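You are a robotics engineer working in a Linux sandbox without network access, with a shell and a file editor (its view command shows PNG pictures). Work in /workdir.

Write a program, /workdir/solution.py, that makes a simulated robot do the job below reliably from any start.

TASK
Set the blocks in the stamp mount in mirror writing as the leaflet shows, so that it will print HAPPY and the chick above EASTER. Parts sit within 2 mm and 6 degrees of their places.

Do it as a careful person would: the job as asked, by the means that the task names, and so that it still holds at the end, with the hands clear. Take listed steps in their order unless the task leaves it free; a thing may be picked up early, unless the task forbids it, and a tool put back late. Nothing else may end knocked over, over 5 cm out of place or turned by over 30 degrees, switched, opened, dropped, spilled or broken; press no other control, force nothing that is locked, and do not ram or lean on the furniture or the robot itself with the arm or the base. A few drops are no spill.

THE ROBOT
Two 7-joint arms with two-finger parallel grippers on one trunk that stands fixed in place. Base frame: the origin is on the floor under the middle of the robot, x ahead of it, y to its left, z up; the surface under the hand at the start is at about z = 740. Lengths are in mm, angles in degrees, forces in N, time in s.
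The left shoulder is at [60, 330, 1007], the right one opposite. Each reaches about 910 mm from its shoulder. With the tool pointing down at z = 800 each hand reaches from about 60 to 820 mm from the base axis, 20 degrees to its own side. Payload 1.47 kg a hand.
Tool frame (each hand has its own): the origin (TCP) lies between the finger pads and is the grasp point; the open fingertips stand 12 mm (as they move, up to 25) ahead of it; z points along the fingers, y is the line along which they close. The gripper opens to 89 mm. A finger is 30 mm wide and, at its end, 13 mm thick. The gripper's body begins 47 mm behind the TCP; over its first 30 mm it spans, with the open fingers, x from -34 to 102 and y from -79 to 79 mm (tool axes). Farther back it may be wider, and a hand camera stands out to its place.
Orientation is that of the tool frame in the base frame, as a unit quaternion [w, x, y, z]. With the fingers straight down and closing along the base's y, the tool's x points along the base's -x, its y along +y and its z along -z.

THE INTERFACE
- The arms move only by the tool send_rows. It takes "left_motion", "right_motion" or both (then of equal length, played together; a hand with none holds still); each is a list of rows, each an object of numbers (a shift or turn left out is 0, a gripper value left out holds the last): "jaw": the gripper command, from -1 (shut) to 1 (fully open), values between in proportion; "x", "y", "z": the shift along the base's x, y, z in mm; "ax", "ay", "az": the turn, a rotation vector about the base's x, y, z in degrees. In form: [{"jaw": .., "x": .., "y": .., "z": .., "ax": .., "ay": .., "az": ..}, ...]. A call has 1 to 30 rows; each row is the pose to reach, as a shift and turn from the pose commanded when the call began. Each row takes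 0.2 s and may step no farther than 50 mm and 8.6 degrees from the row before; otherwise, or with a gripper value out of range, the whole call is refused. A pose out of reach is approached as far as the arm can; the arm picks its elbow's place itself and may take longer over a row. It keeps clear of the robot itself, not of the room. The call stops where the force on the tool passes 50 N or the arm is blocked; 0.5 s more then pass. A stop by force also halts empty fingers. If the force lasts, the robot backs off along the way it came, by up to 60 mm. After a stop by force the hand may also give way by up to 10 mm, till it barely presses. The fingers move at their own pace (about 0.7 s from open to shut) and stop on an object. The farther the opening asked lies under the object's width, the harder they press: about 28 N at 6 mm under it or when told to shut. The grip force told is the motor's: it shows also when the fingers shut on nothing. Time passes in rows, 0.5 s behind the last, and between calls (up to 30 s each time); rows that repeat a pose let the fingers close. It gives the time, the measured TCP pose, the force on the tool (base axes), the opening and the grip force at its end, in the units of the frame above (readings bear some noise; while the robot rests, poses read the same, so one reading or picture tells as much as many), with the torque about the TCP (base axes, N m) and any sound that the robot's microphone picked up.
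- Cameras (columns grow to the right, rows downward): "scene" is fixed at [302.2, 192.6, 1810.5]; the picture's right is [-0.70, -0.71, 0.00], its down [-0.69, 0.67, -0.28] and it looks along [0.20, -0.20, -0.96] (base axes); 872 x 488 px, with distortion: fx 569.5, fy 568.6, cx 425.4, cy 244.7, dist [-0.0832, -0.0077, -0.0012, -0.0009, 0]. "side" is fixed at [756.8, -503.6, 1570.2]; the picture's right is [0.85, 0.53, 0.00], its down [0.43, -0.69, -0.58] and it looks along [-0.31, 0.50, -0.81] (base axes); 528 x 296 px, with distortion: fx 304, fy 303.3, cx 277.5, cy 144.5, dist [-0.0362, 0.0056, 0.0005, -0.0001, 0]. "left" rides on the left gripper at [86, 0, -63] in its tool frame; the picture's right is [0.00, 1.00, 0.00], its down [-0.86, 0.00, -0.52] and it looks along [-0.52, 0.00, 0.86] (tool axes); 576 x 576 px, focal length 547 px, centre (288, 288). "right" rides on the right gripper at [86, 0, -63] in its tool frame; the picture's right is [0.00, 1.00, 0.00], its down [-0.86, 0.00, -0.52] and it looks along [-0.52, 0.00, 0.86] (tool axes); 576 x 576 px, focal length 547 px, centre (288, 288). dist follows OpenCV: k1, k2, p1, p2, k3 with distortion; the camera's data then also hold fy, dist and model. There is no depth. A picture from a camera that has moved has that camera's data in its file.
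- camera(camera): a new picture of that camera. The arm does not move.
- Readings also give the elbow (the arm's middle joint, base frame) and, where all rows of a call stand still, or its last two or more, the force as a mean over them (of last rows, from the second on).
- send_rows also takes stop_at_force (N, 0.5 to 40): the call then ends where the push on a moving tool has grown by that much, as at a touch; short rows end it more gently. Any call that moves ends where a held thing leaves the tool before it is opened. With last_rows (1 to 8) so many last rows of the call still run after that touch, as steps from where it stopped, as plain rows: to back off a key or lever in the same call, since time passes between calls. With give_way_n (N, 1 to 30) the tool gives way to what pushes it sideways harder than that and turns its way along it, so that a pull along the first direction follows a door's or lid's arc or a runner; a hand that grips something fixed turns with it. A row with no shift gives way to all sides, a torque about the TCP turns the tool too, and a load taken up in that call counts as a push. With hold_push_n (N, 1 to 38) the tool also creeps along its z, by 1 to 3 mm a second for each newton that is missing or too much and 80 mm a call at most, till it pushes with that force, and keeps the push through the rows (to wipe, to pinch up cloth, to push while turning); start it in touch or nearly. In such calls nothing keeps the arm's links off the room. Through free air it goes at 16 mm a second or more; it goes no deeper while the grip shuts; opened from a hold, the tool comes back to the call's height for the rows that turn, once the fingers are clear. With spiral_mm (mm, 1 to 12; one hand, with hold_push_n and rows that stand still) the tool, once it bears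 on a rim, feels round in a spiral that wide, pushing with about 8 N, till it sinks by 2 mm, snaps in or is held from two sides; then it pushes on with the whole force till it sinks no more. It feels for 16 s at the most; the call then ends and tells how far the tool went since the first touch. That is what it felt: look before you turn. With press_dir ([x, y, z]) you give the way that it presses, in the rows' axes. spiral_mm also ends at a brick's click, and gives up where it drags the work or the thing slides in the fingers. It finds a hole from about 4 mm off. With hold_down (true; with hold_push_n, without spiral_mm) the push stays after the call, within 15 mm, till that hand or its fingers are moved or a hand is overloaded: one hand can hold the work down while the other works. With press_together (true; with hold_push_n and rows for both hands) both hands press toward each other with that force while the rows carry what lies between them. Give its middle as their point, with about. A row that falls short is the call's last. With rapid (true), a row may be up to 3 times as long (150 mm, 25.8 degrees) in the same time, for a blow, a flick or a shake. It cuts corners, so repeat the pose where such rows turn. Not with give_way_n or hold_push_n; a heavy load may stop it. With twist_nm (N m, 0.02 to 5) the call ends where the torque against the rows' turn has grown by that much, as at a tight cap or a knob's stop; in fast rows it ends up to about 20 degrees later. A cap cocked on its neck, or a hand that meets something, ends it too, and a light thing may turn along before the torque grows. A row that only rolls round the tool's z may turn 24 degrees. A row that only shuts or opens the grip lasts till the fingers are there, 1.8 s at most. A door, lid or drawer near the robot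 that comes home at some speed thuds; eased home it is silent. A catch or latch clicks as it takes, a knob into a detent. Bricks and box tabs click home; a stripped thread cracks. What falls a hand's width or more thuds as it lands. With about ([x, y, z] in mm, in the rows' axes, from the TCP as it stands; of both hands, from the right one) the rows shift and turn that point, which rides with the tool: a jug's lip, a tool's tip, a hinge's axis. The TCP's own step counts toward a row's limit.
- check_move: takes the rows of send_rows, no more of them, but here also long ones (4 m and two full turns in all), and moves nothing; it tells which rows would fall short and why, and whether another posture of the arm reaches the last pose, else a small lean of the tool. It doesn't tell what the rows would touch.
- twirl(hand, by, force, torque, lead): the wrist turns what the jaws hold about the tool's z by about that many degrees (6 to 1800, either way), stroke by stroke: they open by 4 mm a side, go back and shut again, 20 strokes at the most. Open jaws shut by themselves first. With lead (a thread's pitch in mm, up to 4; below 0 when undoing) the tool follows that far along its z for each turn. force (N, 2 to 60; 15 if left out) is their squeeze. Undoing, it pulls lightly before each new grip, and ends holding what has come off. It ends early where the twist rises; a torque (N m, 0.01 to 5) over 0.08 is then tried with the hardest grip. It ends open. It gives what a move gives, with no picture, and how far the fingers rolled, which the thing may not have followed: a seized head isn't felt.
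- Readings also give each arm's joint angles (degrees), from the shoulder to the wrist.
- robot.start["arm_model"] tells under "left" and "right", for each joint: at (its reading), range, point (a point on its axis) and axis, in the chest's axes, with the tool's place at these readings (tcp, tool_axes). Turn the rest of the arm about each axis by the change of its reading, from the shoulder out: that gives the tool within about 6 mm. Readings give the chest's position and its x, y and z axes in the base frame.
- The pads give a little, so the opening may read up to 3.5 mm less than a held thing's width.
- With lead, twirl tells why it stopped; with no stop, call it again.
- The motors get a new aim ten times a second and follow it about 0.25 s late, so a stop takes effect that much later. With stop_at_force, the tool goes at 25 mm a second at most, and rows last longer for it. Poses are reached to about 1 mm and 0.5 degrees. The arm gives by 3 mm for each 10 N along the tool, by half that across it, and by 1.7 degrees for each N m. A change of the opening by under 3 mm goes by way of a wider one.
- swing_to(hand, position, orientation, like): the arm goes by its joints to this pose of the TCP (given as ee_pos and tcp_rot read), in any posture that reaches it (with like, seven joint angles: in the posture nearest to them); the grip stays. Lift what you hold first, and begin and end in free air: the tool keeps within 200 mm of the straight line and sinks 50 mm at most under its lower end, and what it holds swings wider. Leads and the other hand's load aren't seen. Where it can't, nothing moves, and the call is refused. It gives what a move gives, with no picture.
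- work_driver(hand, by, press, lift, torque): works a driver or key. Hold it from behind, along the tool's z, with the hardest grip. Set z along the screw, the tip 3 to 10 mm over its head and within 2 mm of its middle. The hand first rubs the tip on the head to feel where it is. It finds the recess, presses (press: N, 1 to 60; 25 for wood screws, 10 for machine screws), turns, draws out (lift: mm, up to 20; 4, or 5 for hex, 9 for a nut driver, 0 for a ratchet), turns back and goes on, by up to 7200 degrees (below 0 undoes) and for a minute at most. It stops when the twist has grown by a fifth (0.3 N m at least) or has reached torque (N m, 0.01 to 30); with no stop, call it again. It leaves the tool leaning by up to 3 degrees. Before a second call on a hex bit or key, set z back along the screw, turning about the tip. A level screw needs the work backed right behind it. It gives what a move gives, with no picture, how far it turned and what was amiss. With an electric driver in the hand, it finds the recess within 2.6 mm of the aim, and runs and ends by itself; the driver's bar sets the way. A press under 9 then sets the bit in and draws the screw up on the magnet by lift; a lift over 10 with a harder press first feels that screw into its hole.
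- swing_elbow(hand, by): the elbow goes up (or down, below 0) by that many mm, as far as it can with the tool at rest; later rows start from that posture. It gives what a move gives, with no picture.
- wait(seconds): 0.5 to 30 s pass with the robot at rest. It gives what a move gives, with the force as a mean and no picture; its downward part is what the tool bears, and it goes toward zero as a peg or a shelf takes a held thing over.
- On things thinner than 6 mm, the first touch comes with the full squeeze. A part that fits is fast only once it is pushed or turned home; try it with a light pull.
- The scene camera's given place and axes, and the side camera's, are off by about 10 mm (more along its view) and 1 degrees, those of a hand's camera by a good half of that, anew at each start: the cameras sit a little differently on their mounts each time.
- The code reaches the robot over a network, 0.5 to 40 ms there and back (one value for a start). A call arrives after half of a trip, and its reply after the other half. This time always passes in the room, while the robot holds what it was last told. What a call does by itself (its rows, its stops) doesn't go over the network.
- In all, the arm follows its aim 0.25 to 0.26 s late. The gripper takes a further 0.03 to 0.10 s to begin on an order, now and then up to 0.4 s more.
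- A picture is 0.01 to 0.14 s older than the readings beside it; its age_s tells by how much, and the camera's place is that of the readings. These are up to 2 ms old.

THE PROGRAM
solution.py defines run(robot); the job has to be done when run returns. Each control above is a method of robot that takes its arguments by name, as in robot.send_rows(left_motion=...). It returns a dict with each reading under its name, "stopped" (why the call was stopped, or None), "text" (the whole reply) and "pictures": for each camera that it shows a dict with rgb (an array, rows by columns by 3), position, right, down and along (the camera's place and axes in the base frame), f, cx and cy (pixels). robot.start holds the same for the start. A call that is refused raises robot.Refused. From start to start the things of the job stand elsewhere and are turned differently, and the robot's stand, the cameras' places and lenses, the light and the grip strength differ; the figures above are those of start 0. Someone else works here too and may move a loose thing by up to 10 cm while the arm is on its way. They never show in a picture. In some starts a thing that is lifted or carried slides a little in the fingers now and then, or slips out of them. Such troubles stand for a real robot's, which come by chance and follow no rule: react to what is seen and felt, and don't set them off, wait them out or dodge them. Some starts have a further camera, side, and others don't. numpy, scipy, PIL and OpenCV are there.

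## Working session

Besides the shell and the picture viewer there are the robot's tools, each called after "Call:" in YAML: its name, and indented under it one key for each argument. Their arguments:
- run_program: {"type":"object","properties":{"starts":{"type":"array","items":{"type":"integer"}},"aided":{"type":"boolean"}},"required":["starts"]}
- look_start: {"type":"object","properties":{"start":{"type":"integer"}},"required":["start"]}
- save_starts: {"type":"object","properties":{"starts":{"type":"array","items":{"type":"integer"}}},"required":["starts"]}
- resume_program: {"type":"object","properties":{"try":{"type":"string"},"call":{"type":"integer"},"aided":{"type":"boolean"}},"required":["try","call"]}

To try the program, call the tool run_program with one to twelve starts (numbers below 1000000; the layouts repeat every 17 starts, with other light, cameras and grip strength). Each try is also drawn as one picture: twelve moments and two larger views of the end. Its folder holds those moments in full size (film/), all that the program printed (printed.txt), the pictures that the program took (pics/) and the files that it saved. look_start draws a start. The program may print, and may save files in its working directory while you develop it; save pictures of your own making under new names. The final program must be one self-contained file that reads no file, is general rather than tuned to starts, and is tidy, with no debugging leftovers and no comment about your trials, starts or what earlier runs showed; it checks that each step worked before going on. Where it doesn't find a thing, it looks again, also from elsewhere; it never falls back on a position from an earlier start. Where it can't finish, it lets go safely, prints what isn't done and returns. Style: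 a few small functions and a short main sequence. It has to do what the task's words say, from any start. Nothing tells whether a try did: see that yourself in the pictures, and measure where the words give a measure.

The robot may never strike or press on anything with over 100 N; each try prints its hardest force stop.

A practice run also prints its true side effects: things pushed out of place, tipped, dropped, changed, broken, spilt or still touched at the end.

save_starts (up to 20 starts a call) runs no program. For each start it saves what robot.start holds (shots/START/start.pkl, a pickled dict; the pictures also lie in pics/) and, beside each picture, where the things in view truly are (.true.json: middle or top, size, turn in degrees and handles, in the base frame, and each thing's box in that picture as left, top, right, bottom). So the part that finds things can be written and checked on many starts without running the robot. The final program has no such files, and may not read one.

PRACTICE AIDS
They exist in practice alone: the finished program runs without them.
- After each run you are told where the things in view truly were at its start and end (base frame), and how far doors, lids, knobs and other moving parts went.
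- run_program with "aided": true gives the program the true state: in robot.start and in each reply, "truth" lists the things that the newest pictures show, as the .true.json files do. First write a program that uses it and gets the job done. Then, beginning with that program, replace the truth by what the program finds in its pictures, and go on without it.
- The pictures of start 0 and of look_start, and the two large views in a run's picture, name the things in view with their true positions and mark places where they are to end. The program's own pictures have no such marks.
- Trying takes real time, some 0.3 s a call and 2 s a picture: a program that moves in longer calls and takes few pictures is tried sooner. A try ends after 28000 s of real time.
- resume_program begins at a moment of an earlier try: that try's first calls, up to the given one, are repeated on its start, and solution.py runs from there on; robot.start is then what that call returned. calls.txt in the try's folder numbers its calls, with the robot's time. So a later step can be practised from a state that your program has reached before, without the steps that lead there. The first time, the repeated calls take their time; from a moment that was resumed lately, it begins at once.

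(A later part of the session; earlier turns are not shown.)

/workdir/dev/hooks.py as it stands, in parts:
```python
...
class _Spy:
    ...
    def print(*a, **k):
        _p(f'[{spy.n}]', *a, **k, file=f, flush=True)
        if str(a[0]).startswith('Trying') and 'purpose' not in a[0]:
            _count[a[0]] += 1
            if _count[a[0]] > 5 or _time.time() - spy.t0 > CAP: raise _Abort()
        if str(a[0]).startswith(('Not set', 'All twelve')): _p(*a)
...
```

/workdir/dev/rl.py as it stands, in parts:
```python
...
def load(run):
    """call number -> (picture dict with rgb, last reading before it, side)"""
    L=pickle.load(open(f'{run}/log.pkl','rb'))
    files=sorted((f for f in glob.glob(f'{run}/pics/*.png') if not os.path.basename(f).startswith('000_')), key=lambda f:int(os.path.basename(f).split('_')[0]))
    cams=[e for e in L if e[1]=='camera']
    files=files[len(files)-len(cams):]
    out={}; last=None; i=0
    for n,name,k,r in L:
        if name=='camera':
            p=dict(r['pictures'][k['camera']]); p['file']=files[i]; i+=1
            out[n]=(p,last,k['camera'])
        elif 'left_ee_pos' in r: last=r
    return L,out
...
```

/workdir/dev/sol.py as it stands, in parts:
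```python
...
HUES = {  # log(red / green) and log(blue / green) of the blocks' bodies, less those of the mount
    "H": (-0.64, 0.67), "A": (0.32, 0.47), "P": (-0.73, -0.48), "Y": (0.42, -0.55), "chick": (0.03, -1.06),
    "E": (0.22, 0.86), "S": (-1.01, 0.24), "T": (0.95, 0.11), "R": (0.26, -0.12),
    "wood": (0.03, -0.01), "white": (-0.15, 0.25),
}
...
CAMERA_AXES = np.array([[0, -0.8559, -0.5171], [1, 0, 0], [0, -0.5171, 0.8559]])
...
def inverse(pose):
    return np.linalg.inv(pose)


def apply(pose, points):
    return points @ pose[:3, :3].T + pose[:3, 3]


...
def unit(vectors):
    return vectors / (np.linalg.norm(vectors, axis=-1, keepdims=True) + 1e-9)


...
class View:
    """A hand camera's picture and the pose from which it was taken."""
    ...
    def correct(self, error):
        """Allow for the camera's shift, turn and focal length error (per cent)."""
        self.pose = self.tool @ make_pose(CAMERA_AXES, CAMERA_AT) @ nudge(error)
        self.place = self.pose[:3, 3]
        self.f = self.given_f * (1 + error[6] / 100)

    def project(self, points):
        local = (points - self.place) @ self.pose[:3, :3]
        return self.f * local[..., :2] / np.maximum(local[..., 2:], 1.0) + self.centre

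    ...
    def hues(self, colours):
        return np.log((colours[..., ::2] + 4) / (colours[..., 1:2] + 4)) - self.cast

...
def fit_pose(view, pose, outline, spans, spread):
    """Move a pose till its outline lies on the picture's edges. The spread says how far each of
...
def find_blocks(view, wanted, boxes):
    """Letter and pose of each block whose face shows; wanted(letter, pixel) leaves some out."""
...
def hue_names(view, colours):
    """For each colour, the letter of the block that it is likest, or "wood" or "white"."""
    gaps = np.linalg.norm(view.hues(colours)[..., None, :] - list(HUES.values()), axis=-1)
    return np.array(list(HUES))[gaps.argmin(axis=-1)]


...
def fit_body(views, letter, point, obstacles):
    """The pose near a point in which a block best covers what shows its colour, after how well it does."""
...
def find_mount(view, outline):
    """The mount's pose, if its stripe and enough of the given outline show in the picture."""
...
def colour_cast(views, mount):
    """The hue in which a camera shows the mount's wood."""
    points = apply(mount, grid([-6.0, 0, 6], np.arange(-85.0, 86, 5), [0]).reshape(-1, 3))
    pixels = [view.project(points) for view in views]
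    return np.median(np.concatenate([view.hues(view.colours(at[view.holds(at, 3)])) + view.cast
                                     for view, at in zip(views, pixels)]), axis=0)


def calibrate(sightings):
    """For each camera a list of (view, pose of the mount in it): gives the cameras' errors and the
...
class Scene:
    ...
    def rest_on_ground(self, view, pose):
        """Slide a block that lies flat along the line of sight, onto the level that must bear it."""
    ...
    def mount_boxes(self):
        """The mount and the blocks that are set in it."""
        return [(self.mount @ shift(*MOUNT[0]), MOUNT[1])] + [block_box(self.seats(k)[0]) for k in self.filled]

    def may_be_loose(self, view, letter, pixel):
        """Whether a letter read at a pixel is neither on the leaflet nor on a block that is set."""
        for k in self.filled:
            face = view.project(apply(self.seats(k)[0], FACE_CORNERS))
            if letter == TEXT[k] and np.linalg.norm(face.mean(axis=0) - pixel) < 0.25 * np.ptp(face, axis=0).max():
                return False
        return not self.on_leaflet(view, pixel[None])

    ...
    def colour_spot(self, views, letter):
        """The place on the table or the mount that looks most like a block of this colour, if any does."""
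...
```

```bash
cd /workdir && ls runs/019_start26/film runs/019_start26/pics | head -40; awk '$4=="camera"{print $1":"$2}' runs/019_start26/calls.txt | tr '\n' ' '; cat dev/mont.py; cat mk.sh
```

```text
runs/019_start26/film:
00_0s.png
01_51s.png
02_91s.png
03_150s.png
04_240s.png
05_335s.png
06_517s.png
07_682s.png
08_844s.png
09_1045s.png
10_1226s.png
11_1478s.png

runs/019_start26/pics:
000_left.json
000_left.png
000_right.json
000_right.png
000_scene.json
000_scene.png
000_side.json
000_side.png
009_right.json
009_right.png
012_right.json
012_right.png
016_right.json
016_right.png
019_right.json
019_right.png
023_right.json
023_right.png
026_right.json
026_right.png
030_right.json
030_right.png
033_right.json
033_right.png
040_left.json
7:13.5 10:15.8 13:18.2 16:21.7 19:25.0 22:29.0 25:31.5 28:34.1 33:46.7 36:49.0 39:52.2 42:55.5 45:59.5 49:62.8 52:65.5 56:73.5 59:76.3 64:84.3 67:87.1 71:92.5 79:104.8 82:108.1 89:114.5 95:128.5 102:137.9 105:141.1 112:147.5 115:151.1 124:166.5 127:169.6 134:176.3 141:194.5 148:202.7 152:210.4 166:229.6 173:240.3 176:243.6 183:250.4 186:255.4 193:266.5 196:269.8 203:276.3 206:280.5 219:299.7 226:311.6 229:314.8 243:344.4 250:352.5 253:355.7 260:362.1 266:371.8 274:386.1 277:390.2 284:396.6 290:411.2 299:426.4 302:429.7 309:436.0 315:451.4 322:463.5 325:466.7 332:473.8 339:489.7 346:499.4 349:502.6 357:515.4 363:527.1 371:539.6 374:542.6 381:549.2 388:565.2 398:583.0 403:595.6 406:600.1 409:604.2 412:608.9 415:613.8 418:617.5 421:620.5 424:626.8 427:631.2 430:635.6 433:639.7 436:644.7 439:649.7 442:653.4 445:656.3 450:667.2 453:670.4 456:674.2 459:677.3 463:684.3 466:687.4 469:691.3 472:694.3 477:704.1 480:707.2 483:711.4 486:715.0 490:722.0 493:725.0 496:729.3 500:736.2 503:740.5 506:745.0 509:749.0 512:754.0 515:759.0 518:762.8 521:765.8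 524:772.8 527:777.0 530:781.4 533:785.6 536:790.6 539:795.7 542:799.3 545:802.4 548:808.6 551:813.0 554:817.7 557:821.8 560:826.7 563:831.7 566:835.2 569:838.2 574:850.0 577:854.1 580:858.2 583:861.9 587:869.8 590:873.6 593:877.3 596:880.4 601:891.7 604:895.5 607:899.3 610:902.1 614:909.3 617:912.4 620:916.5 624:923.3 627:927.6 630:932.0 633:936.0 636:940.9 639:945.8 642:949.3 645:952.2 648:958.4 651:962.7 654:967.1 657:971.1 660:976.1 663:981.0 666:984.6 669:987.5 672:993.5 675:998.0 678:1002.5 681:1006.4 684:1011.6 687:1016.5 690:1020.0 693:1022.9 698:1034.0 701:1038.0 704:1042.2 707:1045.8 711:1053.2 714:1056.2 717:1060.0 720:1063.0 725:1073.5 728:1077.2 731:1081.5 734:1085.1 738:1092.3 741:1095.3 744:1099.5 748:1106.3 751:1110.5 754:1115.0 757:1119.1 760:1124.0 763:1129.0 766:1132.7 769:1135.6 772:1141.5 775:1145.8 778:1150.2 781:1154.3 784:1159.2 787:1164.1 790:1167.6 793:1170.5 796:1177.7 799:1182.0 802:1186.3 805:1190.3 808:1195.3 811:1200.3 814:1203.7 817:1207.3 822:1218.5 825:1222.4 828:1226.7 831:1230.4 835:1237.8 838:1240.8 841:1244.4 844:1247.4 849:1257.8 852:1261.6 855:1265.7 858:1269.3 862:1276.5 865:1279.6 868:1283.7 871:1286.5 875:1293.8 878:1298.2 881:1302.6 884:1306.8 887:1311.9 890:1317.0 893:1320.5 896:1323.5 899:1330.4 902:1334.7 905:1339.1 908:1343.2 911:1348.2 914:1353.6 917:1357.2 920:1360.1 923:1367.1 926:1371.7 929:1376.2 932:1380.4 935:1385.2 939:1390.9 942:1394.5 945:1397.5 951:1412.5 968:1435.3 975:1444.1 978:1447.4 985:1453.8 991:1469.4 994:1472.0 import sys, cv2, numpy as np, glob
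sys.path.insert(0,'dev'); import rl
# usage: mont.py run out cols scale n1 n2 ...
run, out, cols, scale = sys.argv[1], sys.argv[2], int(sys.argv[3]), float(sys.argv[4])
L,P=rl.load(run)
ims=[]
for n in (sys.argv[5:] or P):
    im=cv2.imread(P[int(n)][0]['file']); im=cv2.resize(im,(int(576*scale),int(576*scale)),interpolation=cv2.INTER_AREA)
    cv2.putText(im,str(n),(5,20),0,0.7,(0,255,255),2); ims.append(im)
while len(ims)%cols: ims.append(np.zeros_like(ims[0]))
cv2.imwrite(out,np.vstack([np.hstack(ims[i:i+cols]) for i in range(0,len(ims),cols)]))
cat src/[a-z]_*.py > dev/sol.py
if [ "$1" = final ]; then grep -v '#D$' dev/sol.py > solution.py
elif [ "$1" = chaos ]; then (cat dev/sol.py; echo "CAP = 4000"; echo "CHAOS, CHAOS_SEED = ${2:-0.7}, ${3:-0}"; cat dev/chaos.py dev/hooks.py) > solution.py
else cat dev/sol.py dev/hooks.py > solution.py; fi
python3 -m py_compile solution.py
```

```bash
cd /workdir && cat > dev/m2.py <<'E'
import sys, cv2, numpy as np, glob, os
# usage: m2.py rundir out cols scale first last
run,out,cols,scale,a,b=sys.argv[1],sys.argv[2],int(sys.argv[3]),float(sys.argv[4]),int(sys.argv[5]),int(sys.argv[6])
fs=sorted(glob.glob(run+'/pics/*.png'),key=lambda f:int(os.path.basename(f).split('_')[0]))
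fs=[f for f in fs if not os.path.basename(f).startswith('000')]
cams=[l.split() for l in open(run+'/calls.txt') if l.split()[-1]=='camera']
print(len(fs),len(cams))
ims=[]
for i,(f,c) in enumerate(zip(fs,cams)):
    if a<=float(c[1])<=b:
        im=cv2.resize(cv2.imread(f),None,fx=scale,fy=scale,interpolation=cv2.INTER_AREA)
        cv2.putText(im,f"{os.path.basename(f)[:-4]} c{c[0]} {c[1]}",(3,14),0,0.45,(0,255,255),1); ims.append(im)
while len(ims)%cols: ims.append(np.zeros_like(ims[0]))
cv2.imwrite(out,np.vstack([np.hstack(ims[i:i+cols]) for i in range(0,len(ims),cols)]))
E
python3 dev/m2.py runs/019_start26 v/a.png 5 0.5 580 690; python3 dev/m2.py runs/019_start26 v/b.png 5 0.5 1320 1480
```

```text
251 251
251 251
```

View /workdir/v/a.png

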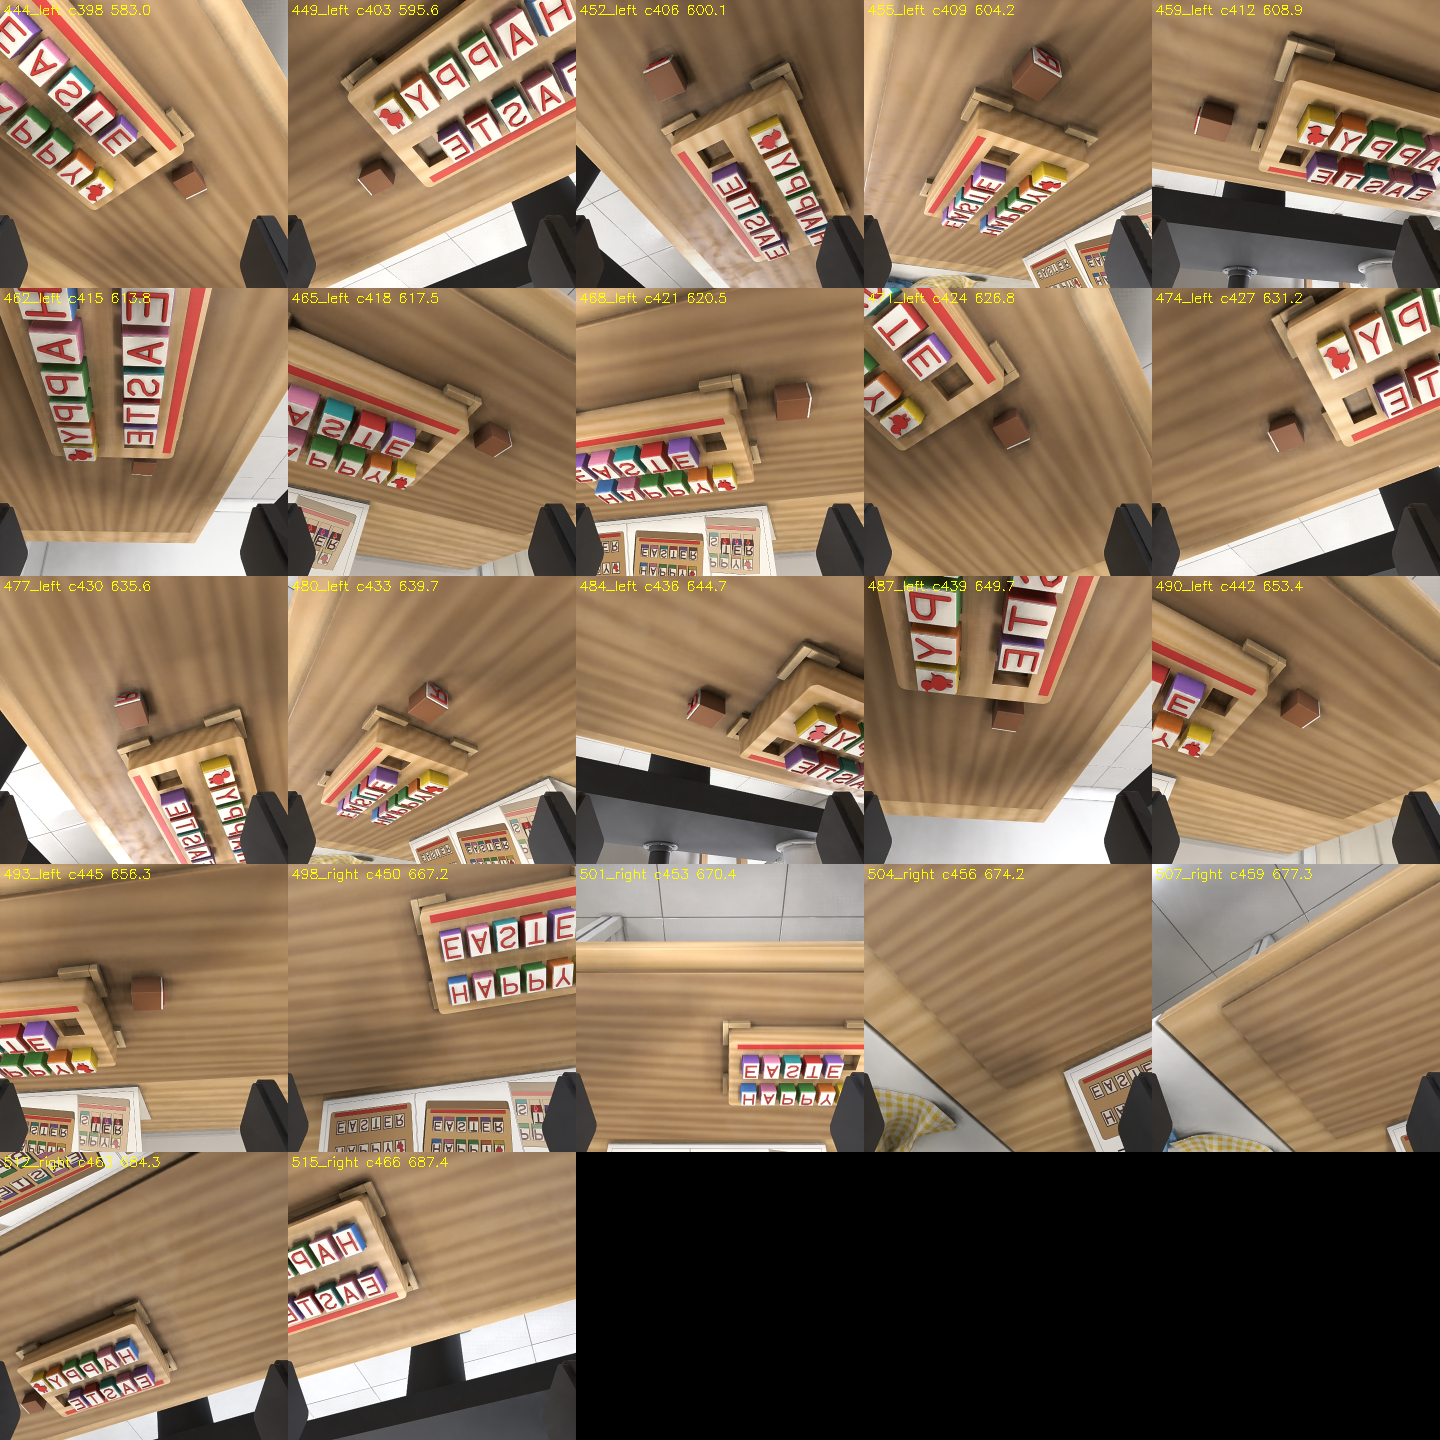

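View /workdir/v/b.png

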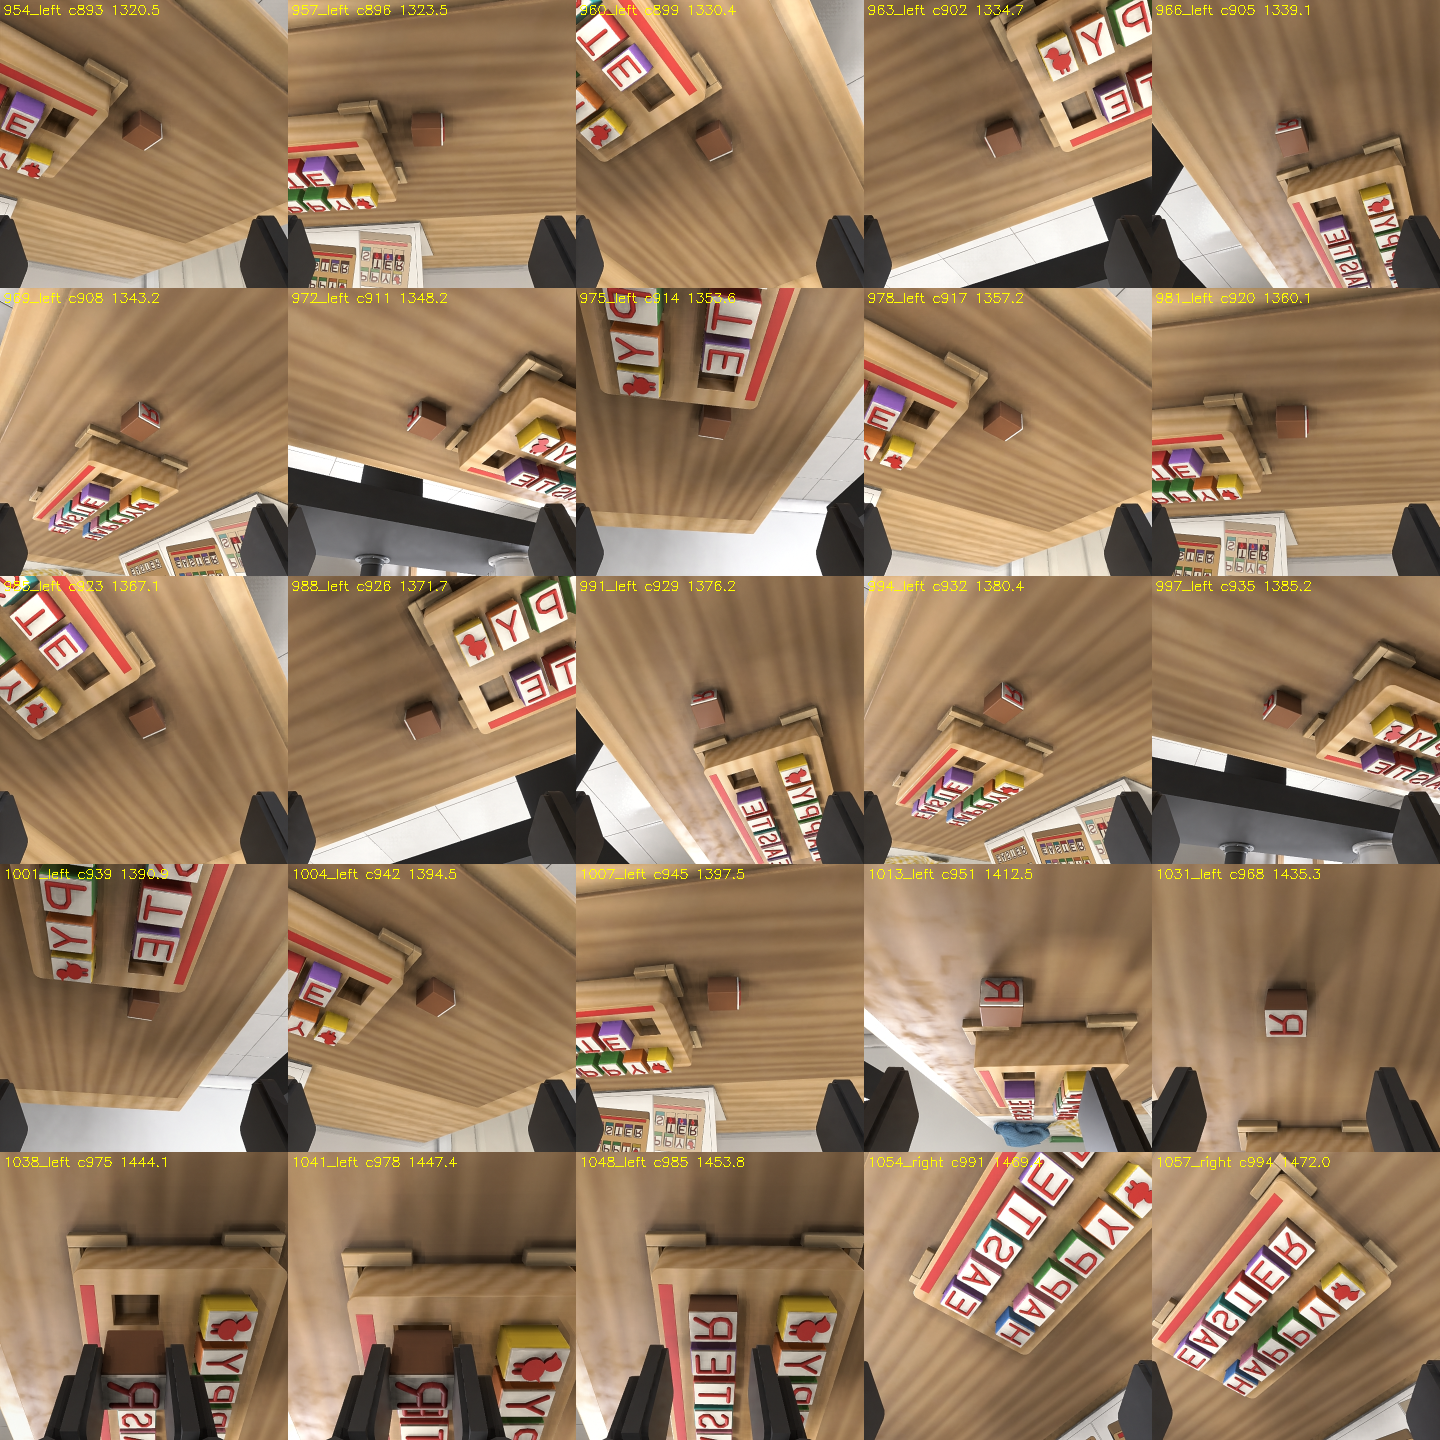

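```bash
cd /workdir && cat runs/019_start26/pics/449_left.json; echo; cat dev/rl.py; ls dev; ls runs
```

```text
{"position": [586.9, -30.5, 1001.4], "right": [-0.5673, -0.8235, -0.0029], "down": [-0.7066, 0.485, 0.5153], "along": [-0.4229, 0.2944, -0.8571], "f": 547.1, "cx": 288.0, "cy": 288.0, "age_s": 0.054}
import pickle, glob, os, cv2, numpy as np
def load(run):
    """call number -> (picture dict with rgb, last reading before it, side)"""
    L=pickle.load(open(f'{run}/log.pkl','rb'))
    files=sorted((f for f in glob.glob(f'{run}/pics/*.png') if not os.path.basename(f).startswith('000_')), key=lambda f:int(os.path.basename(f).split('_')[0]))
    cams=[e for e in L if e[1]=='camera']
    files=files[len(files)-len(cams):]
    out={}; last=None; i=0
    for n,name,k,r in L:
        if name=='camera':
            p=dict(r['pictures'][k['camera']]); p['file']=files[i]; i+=1
            out[n]=(p,last,k['camera'])
        elif 'left_ee_pos' in r: last=r
    return L,out
def rgb(p):
    p=dict(p); p['rgb']=cv2.imread(p['file'])[...,::-1].copy(); return p
def views(run, S):
    """call number -> function giving a View made with module S"""
    import re
    L,P=load(run)
    f=run+'/debug.txt' if os.path.exists(run+'/debug.txt') else run+'/printed.txt'
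    err={s:np.array([float(x) for x in e.split()]) for s,e in re.findall(r'calibrated (\w+) \[([^\]]*)\]',open(f).read())}
    cast={s:np.array([float(x) for x in e.split()]) for s,e in re.findall(r'cast (\w+) \[([^\]]*)\]',open(f).read())}
    def get(n):
        p,last,side=P[n]
        return S.View(rgb(p),np.array(last[f'{side}_ee_pos']),last[f'{side}_finger_gap'],err[side],cast.get(side,np.array([0.23,-0.31])))
    return L,P,get
base.py
cal.py
cal2.py
chaos.py
chk.py
col.pkl
col.py
dims.py
dims2.py
e1.py
e2.py
e3.py
e4.py
e5.py
e6.py
e7.py
e8.py
ed.py
events.pkl
evlib.py
exp_cal.py
exp_move.py
face_A.npy
face_E.npy
face_H.npy
face_P.npy
face_R.npy
face_S.npy
face_T.npy
face_Y.npy
face_chick.npy
fit1.py
fit2.py
fit3.py
fitgeo.py
geo.py
glyphview.py
hooks.py
judge.py
m2.py
mkev.py
mont.py
rl.py
show.py
sol.py
sol_011.py
sum.py
t_c.py
t_ev.py
t_ev2.py
t_fT.py
t_m.py
t_obs.py
t_room.py
t_room2.py
t_spot.py
t_white.py
t_wood.py
tc.py
th.py
th2.py
th3.py
th4.py
tl.py
tv.py
002_start0
003_start0
004_start0
005_start0
006_start0
007_start0
008_start1
008_start2
008_start3
008_start4
008_start5
008_start6
009_start2
009_start3
010_start2
011_start2
011_start3
012_start2
012_start3
012_start6
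012_start7
012_start9
013_start10
013_start11
013_start12
013_start8
014_start13
014_start14
014_start15
014_start16
015_start0
015_start1
015_start4
015_start5
016_start0
016_start1
016_start4
016_start5
017_start0
017_start14
017_start4
017_start5
018_start1006
018_start1010
018_start17
018_start18
018_start21
018_start22
019_start19
019_start20
019_start23
019_start24
019_start25
019_start26
```

```bash
cd /workdir && cp -r src src_v6 && cat > dev/fl.py <<'E'
"""Views of a final-build run, from its pictures alone."""
import glob, os, json, pickle, cv2, numpy as np
def files(run):
    fs=sorted((f for f in glob.glob(f'{run}/pics/*.png') if not os.path.basename(f).startswith('000_')), key=lambda f:int(os.path.basename(f).split('_')[0]))
    cams=[int(l.split()[0]) for l in open(run+'/calls.txt') if l.split()[-1]=='camera']
    return dict(zip(cams,fs))
def raw(S,f,err=None,cast=None,gap=89):
    p=json.load(open(f[:-4]+'.json')); p['rgb']=cv2.imread(f)[...,::-1].copy()
    axes=np.array([p[k] for k in ('right','down','along')]).T@S.CAMERA_AXES.T
    tcp=np.array(p['position'])-axes@S.CAMERA_AT
    v=S.View(p,tcp,gap,np.r_[np.zeros(6),.3] if err is None else err,np.zeros(2) if cast is None else cast); v.file=f
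    return v
side=lambda f:'left' if 'left' in f else 'right'
def load(run,S):
    F=files(run); c=run+'/cal.pkl'
    if not os.path.exists(c):
        ns=list(F)[:17]; own={}
        for s in ('right','left'):
            vs=[raw(S,F[n]) for n in ns if side(F[n])==s][:8]
            vs=vs[1:8] if s=='right' else vs[:7]
            sg=[(v,S.find_mount(v,S.MOUNT_OUTLINE)) for v in vs]; sg=[x for x in sg if x[1] is not None]
            (e,),m,_=S.calibrate([sg]); sg=[]
            for v in vs:
                v.correct(e); p,su=S.fit_pose(v,m,lambda*_:S.MOUNT_OUTLINE,(8,4,2,1.5),[3,3,3,.3,.3,1])
                if su>.6: sg.append((v,p))
            own[s]=sg
        es,m,mis=S.calibrate(list(own.values()))
        pickle.dump((dict(zip(own,es)),{s:S.colour_cast([v for v,_ in own[s]],m) for s in own},m),open(c,'wb'))
    err,cast,m=pickle.load(open(c,'rb'))
    return F,(lambda n,gap=89: raw(S,F[n],err[side(F[n])],cast[side(F[n])],gap)),m,cast
E
cat > dev/t26.py <<'E'
import sys,time; sys.path[:0]=['dev']; import sol as S, fl, numpy as np, cv2
np.set_printoptions(precision=2,suppress=True)
F,get,m,cast=fl.load('runs/019_start26',S); print(m[:3,3],cast)
sc=S.Scene(); sc.mount=sc.site=m; sc.filled=set(range(11))
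for ns in ([398,403,406,409,412,415,418,421],[424,427,430,433,436,439,442,445],[923,926,929,932,935,939,942,945]):
    vs=[get(n) for n in ns]
    spot=sc.colour_spot(vs,'R'); print(spot)
    s,p=S.fit_body(vs,'R',spot,sc.mount_boxes()); print(s,p[:3,3],p[:3,2])
    print([len(S.find_blocks(v,lambda l,p:sc.may_be_loose(v,l,p),sc.mount_boxes())) for v in vs])
ims=[];ims2=[]
col={'R':(0,0,255),'wood':(90,90,90),'white':(255,255,255),'T':(255,0,255)}
for n in [424,427,430,433,436,439,442,445]:
    v=get(n); c=v.project(p[:3,3]).astype(int); crop=v.rgb[c[1]-70:c[1]+70,c[0]-70:c[0]+70]
    nm=S.hue_names(v,crop); o=np.zeros_like(crop)+(0,200,0)
    for k,x in col.items(): o[nm==k]=x
    ims.append(crop[...,::-1]); ims2.append(o)
cv2.imwrite('v/a.png',np.vstack([np.hstack(ims),np.hstack(ims2)]).astype(np.uint8))
E
python3 dev/t26.py
```

```text
[501.05 -24.44 785.33] {'right': array([ 0.17, -0.26]), 'left': array([ 0.19, -0.3 ])}
   spot R [471.99 112.56 756.89] 0.42
[471.99 112.56 756.89]
0.36998713 [472.17 123.31 753.04] [0.05 0.95 0.31]
[0, 0, 0, 0, 0, 0, 3, 4]
   spot R [471.99 112.56 756.89] 0.37
[471.99 112.56 756.89]
0.34836045 [468.63 121.05 756.61] [0.09 0.98 0.15]
[0, 0, 0, 0, 0, 0, 0, 3]
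   spot R [471.99 112.56 756.89] 0.37
[471.99 112.56 756.89]
0.41702506 [468.34 121.03 756.42] [0.09 0.99 0.1 ]
[0, 0, 0, 0, 0, 0, 0, 2]
```

View /workdir/v/a.png

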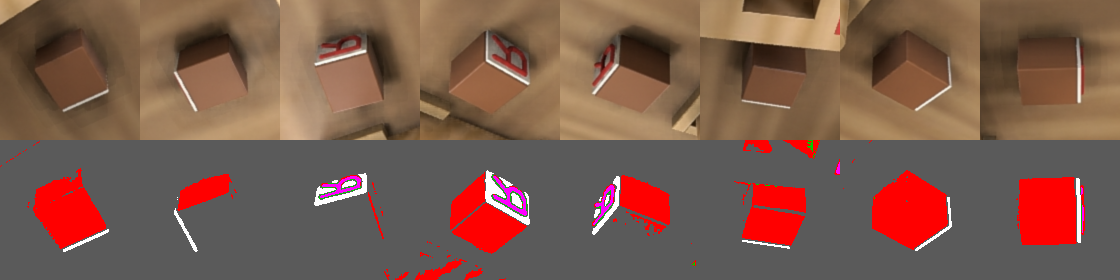

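```bash
cd /workdir && cat dev/mkev.py dev/evlib.py dev/t_ev.py dev/t_ev2.py dev/t_spot.py dev/t_wood.py; ls -la dev/*.pkl; for d in runs/01[5-9]*; do echo $d $(ls $d/pics 2>/dev/null | wc -l); done; ls shots | wc -l
```

```text
"""collect colour-fit events with truth -> dev/events.pkl"""
import sys; sys.path.insert(0,'dev'); import rl, numpy as np, pickle
ev=[]
for run in sys.argv[1:]:
    L,P=rl.load(run)
    for n,st,letter,point,count in pickle.load(open(run+'/states.pkl','rb')):
        ns=[m for m in sorted(P) if m<=n and P[m][2]!='scene'][-count:]
        things={}
        for m in ns:
            t=L[m-1][3]['truth']; t=t['things'] if isinstance(t,dict) else t
            for x in t:
                if 'block' in x['name']: things[tuple(x['centre'])]=x
        odd=[x for x in things.values() if x['tilt']>15]
        ev.append(dict(run=run,n=n,st=st,letter=letter,point=point,ns=ns,odd=odd))
        print(len(ev)-1,run[5:],n,letter,[(x['centre'],x['yaw'],x['tilt']) for x in odd])
print(odd[0])
pickle.dump(ev,open('dev/events.pkl','wb'))
import sys; sys.path.insert(0,'dev'); import rl, numpy as np, pickle, cv2, functools, sol
from sol import *
np.set_printoptions(precision=2, suppress=True, linewidth=200)
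EV=pickle.load(open('dev/events.pkl','rb'))
@functools.lru_cache(2)
def getter(run): return rl.views(run,sol)[2]
def scene_of(d):
    s=Scene(); s.site=d['mount']; s.mount,s.leaflet,s.filled=d['mount'],d['leaflet'],set(d['filled']); s.loose=[Block(*b) for b in d['loose']]; s.surveyed=True; return s
def event(i):
    e=EV[i]; g=getter(e['run']); return e, scene_of(e['st']), [g(n) for n in e['ns']]
def truth_of(e):
    c={('A',1):None}
    pick={2:1,3:0,5:0,6:0,34:0,35:1}
    i=[k for k,x in enumerate(EV) if x is e][0]
    return e['odd'][pick.get(i,0)]
CORN=np.array(list(itertools.product((-1,1),repeat=3)))*BLOCK
EDG=[(a,b) for a in range(8) for b in range(a) if bin(a^b).count('1')==1]
def strip(views,centre,pose=None,half=50,size=150,label=''):
    ims=[]
    for v in views:
        c=v.project(np.array(centre,float)); k=size/(2*half)
        M=np.array([[k,0,size/2-k*c[0]],[0,k,size/2-k*c[1]]])
        im=cv2.warpAffine(v.rgb.clip(0,255).astype(np.uint8)[...,::-1].copy(),M,(size,size))
        if pose is not None:
            p=(v.project(apply(pose,CORN))@M[:,:2].T+M[:,2]).round().astype(int)
            for a,b in EDG:
                cv2.line(im,tuple(p[a].tolist()),tuple(p[b].tolist()),(255,255,0) if a&1 and b&1 else (0,0,0),1)
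        ims.append(im)
    while len(ims)<8: ims.append(np.zeros_like(ims[0]))
    im=np.hstack(ims[:8]); cv2.putText(im,label,(3,14),0,0.5,(0,255,255),1); return im
import sys; sys.path.insert(0,'dev')
from evlib import *
rows=[]
for i in map(int,sys.argv[1:]):
    e,s,vs=event(i); t=truth_of(e); rows.append(strip(vs,t['centre'],label=f"{i} {e['letter']}",half=60))
cv2.imwrite('v/ev.png',np.vstack(rows))
import sys,time; sys.path.insert(0,'dev')
from evlib import *
rows=[]
sol.VERBOSE='-v' in sys.argv
for i in [int(a) for a in sys.argv[1:] if a[0]!='-']:
    e,s,vs=event(i); t=truth_of(e); t0=time.time()
    mid=s.colour_spot(vs,e['letter'],e['point'],(140,140)); t1=time.time()
    sc,p=fit_body(vs,e['letter'],mid,s.mount_boxes()[:1]+s.block_boxes())
    if p is None: print(i,'none'); continue
    print(i,e['letter'],round(sc,2),'spot',mid-t['centre'],'err',apply(p,np.array([0,0,1.]))-t['centre'],'tilt',round(tilt(p)),t['tilt'],'up',p[2,:3],round(t1-t0,1),round(time.time()-t1,1))
    rows.append(strip(vs,t['centre'],p,label=f"{i} {e['letter']}",half=60))
cv2.imwrite('v/ev.png',np.vstack(rows[:8]))
import sys,time; sys.path.insert(0,'dev')
from evlib import *
import io, contextlib
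for i in [int(a) for a in sys.argv[1:] if a[0]!='-']:
    e,s,vs=event(i); t=truth_of(e); t0=time.time()
    f=io.StringIO()
    with contextlib.redirect_stdout(f): mid=s.colour_spot(vs,e['letter'])
    line=f.getvalue().strip(); t1=time.time()-t0
    others=[]
    for L in set(TEXT)-{e['letter']}-set(s.missing()):
        f=io.StringIO()
        with contextlib.redirect_stdout(f): s.colour_spot(vs,L)
        others.append((float(f.getvalue().split()[-1]),L))
    print(i,line,'err',None if mid is None else mid-t['centre'],'off',round(np.linalg.norm((e['point']-t['centre'])[:2])),round(t1,1),'false',sorted(others)[::-1][:2])
import sys; sys.path.insert(0,'dev'); import rl, numpy as np, sol, time, pickle, cv2, glob, re
from sol import *
np.set_printoptions(precision=2, suppress=True, linewidth=200)
def hue(c): return np.log((c[..., ::2] + 4) / (c[..., 1:2] + 4))
for run in sys.argv[1:]:
    L,P,get=rl.views(run,sol)
    ns=sorted(P); R={'left':[], 'right':[]}; W={'left':[], 'right':[]}
    for n in ns[:24]:
        v=get(n); side=P[n][2]
        m=find_mount(v,MOUNT_OUTLINE)
        if m is not None:
            pts=grid(np.array([-6,0,6.]),np.arange(-85,86,5.),[0.]).reshape(-1,3)
            px=v.project(apply(m,pts)); px=px[v.holds(px,3)]
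            R[side].append(np.r_[np.median(hue(v.colours(px)),axis=0), np.median(hue(v.rgb[::4,::4]),axis=(0,1))])
        for l,p in find_blocks(v,lambda *a:True,[]):
            if p[0,3]>650: continue
            col = v.colours(v.project(apply(p, FACE_GRID))); pattern = PATTERNS[LETTERS.index(l)]
            W[side].append(hue(np.median(col[pattern>0.02],axis=0)))
    for s in R:
        r=np.array(R[s]); w=np.array(W[s])
        if len(r) and len(w): print(run,s,'mount',np.median(r[:,:2],axis=0),r[:,:2].std(axis=0),'pic-mount',np.median(r[:,2:]-r[:,:2],axis=0),'white-mount',np.median(w,axis=0)-np.median(r[:,:2],axis=0),w.std(axis=0), len(w))
-rw-r--r-- 1 agent agent 39191 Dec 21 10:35 dev/col.pkl
-rw-r--r-- 1 agent agent 70828 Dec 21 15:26 dev/events.pkl
runs/015_start0 0
runs/015_start1 0
runs/015_start4 0
runs/015_start5 0
runs/016_start0 0
runs/016_start1 0
runs/016_start4 0
runs/016_start5 0
runs/017_start0 292
runs/017_start14 334
runs/017_start4 422
runs/017_start5 240
runs/018_start1006 144
runs/018_start1010 142
runs/018_start17 144
runs/018_start18 150
runs/018_start21 146
runs/018_start22 146
runs/019_start19 154
runs/019_start20 156
runs/019_start23 150
runs/019_start24 156
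runs/019_start25 144
runs/019_start26 510
17
```

```bash
cd /workdir && cat > dev/t26b.py <<'E'
import sys,time; sys.path[:0]=['dev']; import sol as S, fl, numpy as np, cv2
np.set_printoptions(precision=2,suppress=True)
F,get,m,cast=fl.load('runs/019_start26',S)
sc=S.Scene(); sc.mount=sc.site=m; sc.filled=set(range(11))
v=get(951,70); found=S.find_blocks(v,lambda l,p:l=='R',sc.mount_boxes()); print(found)
p=sc.rest_on_ground(v,found[0][1]); print(p)
import pickle; pickle.dump(p,open('dev/r26.pkl','wb'))
img=np.full((900,900,3),255,np.uint8)
def plot(h,c):
    for x,y in h[::7]: cv2.circle(img,(int(300+x*1000),int(450-y*1000)),1,c,-1)
for n in [398,403,406,409,412,415,418,421,424,427,430,433,436,439,442,445]:
    v=get(n); sk=v.project(S.apply(p,S.SKIN))
    hull=np.zeros((576,576),np.uint8); cv2.fillConvexPoly(hull,cv2.convexHull(sk.reshape(-1,2).astype(np.int32)),1)
    ring=cv2.dilate(hull,np.ones((61,61)))-cv2.dilate(hull,np.ones((9,9)))
    w=v.hues(v.rgb[ring>0]); plot(w[::3],(0,160,0))
    out=[]
    for k in range(5):
        q=sk[k]; a=cv2.contourArea(q.astype(np.float32),True)
        if a<-300:
            mk=np.zeros((576,576),np.uint8); cv2.fillPoly(mk,[q.astype(np.int32)],1); mk=cv2.erode(mk,np.ones((9,9)))
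            h=v.hues(v.rgb[mk>0])
            if len(h): plot(h,(0,0,255)); out.append((k,np.median(h,0),np.median(v.rgb[mk>0],0).round()))
    eye=S.unit(S.apply(S.inverse(p),v.place)-S.PLATE*[0,0,1])
    print(n,'face',round(np.degrees(np.arcsin(eye[2]))),'wood',np.median(w,0),*out)
for k in('R','wood','white'): x,y=S.HUES[k]; cv2.circle(img,(int(300+x*1000),int(450-y*1000)),8,(0,0,0),2)
cv2.imwrite('v/a.png',img)
E
python3 dev/t26b.py
```

```text
[('R', array([[  0.01,   0.99,   0.11, 468.26],
       [  0.  ,  -0.11,   0.99, 120.35],
       [  1.  ,  -0.01,  -0.  , 757.24],
       [  0.  ,   0.  ,   0.  ,   1.  ]]))]
[[  0.     0.99   0.11 468.36]
 [  0.    -0.11   0.99 121.3 ]
 [  1.    -0.    -0.   757.83]
 [  0.     0.     0.     1.  ]]
398 face -39 wood [ 0.04 -0.03] (0, array([ 0.23, -0.07]), array([67., 43., 28.], dtype=float32)) (1, array([ 0.21, -0.08]), array([158., 104.,  70.], dtype=float32))
403 face -30 wood [ 0.03 -0.01] (0, array([ 0.22, -0.05]), array([69., 44., 30.], dtype=float32)) (1, array([0.16, 0.  ]), array([156., 108.,  79.], dtype=float32)) (2, array([ 0.23, -0.1 ]), array([59., 38., 24.], dtype=float32))
406 face 8 wood [0.04 0.01] (1, array([0.16, 0.03]), array([133.,  93.,  70.], dtype=float32)) (2, array([ 0.17, -0.01]), array([55., 37., 26.], dtype=float32))
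409 face 23 wood [ 0.05 -0.02] (1, array([ 0.2 , -0.04]), array([121.,  80.,  56.], dtype=float32)) (4, array([ 0.19, -0.02]), array([104.,  70.,  50.], dtype=float32))
412 face -2 wood [ 0.03 -0.  ] (1, array([0.15, 0.01]), array([157., 111.,  83.], dtype=float32)) (2, array([ 0.27, -0.15]), array([58., 35., 21.], dtype=float32))
415 face -58 wood [ 0.05 -0.02] (0, array([ 0.02, -0.01]), array([195., 158., 112.], dtype=float32)) (1, array([ 0.22, -0.07]), array([121.,  79.,  54.], dtype=float32))
418 face -41 wood [ 0.07 -0.05] (0, array([ 0.24, -0.08]), array([59., 37., 23.], dtype=float32)) (1, array([ 0.24, -0.1 ]), array([118.,  76.,  50.], dtype=float32)) (4, array([ 0.21, -0.04]), array([91., 60., 41.], dtype=float32))
421 face -12 wood [ 0.06 -0.05] (1, array([ 0.24, -0.11]), array([138.,  88.,  58.], dtype=float32)) (4, array([ 0.21, -0.05]), array([101.,  67.,  46.], dtype=float32))
424 face -30 wood [ 0.07 -0.04] (0, array([ 0.22, -0.06]), array([59., 37., 24.], dtype=float32)) (1, array([ 0.22, -0.07]), array([109.,  72.,  49.], dtype=float32))
427 face -16 wood [0.03 0.  ] (1, array([0.14, 0.03]), array([155., 110.,  84.], dtype=float32)) (2, array([ 0.24, -0.12]), array([57., 35., 22.], dtype=float32))
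430 face 24 wood [0.03 0.03] (1, array([0.13, 0.08]), array([164., 119.,  95.], dtype=float32))
433 face 32 wood [ 0.06 -0.03] (1, array([ 0.22, -0.08]), array([154., 101.,  68.], dtype=float32)) (4, array([ 0.21, -0.05]), array([113.,  74.,  51.], dtype=float32))
436 face 18 wood [ 0.03 -0.01] (1, array([ 0.16, -0.01]), array([155., 108.,  79.], dtype=float32)) (2, array([ 0.27, -0.15]), array([56., 34., 20.], dtype=float32))
439 face -50 wood [ 0.05 -0.03] (0, array([ 0.23, -0.06]), array([61., 39., 26.], dtype=float32)) (1, array([ 0.2 , -0.05]), array([121.,  81.,  56.], dtype=float32))
442 face -33 wood [ 0.07 -0.05] (0, array([ 0.22, -0.08]), array([64., 41., 27.], dtype=float32)) (1, array([ 0.24, -0.1 ]), array([138.,  89.,  58.], dtype=float32)) (4, array([ 0.21, -0.05]), array([103.,  67.,  47.], dtype=float32))
445 face -2 wood [ 0.06 -0.05] (1, array([ 0.23, -0.11]), array([127.,  82.,  54.], dtype=float32)) (4, array([ 0.21, -0.06]), array([95., 62., 43.], dtype=float32))
```

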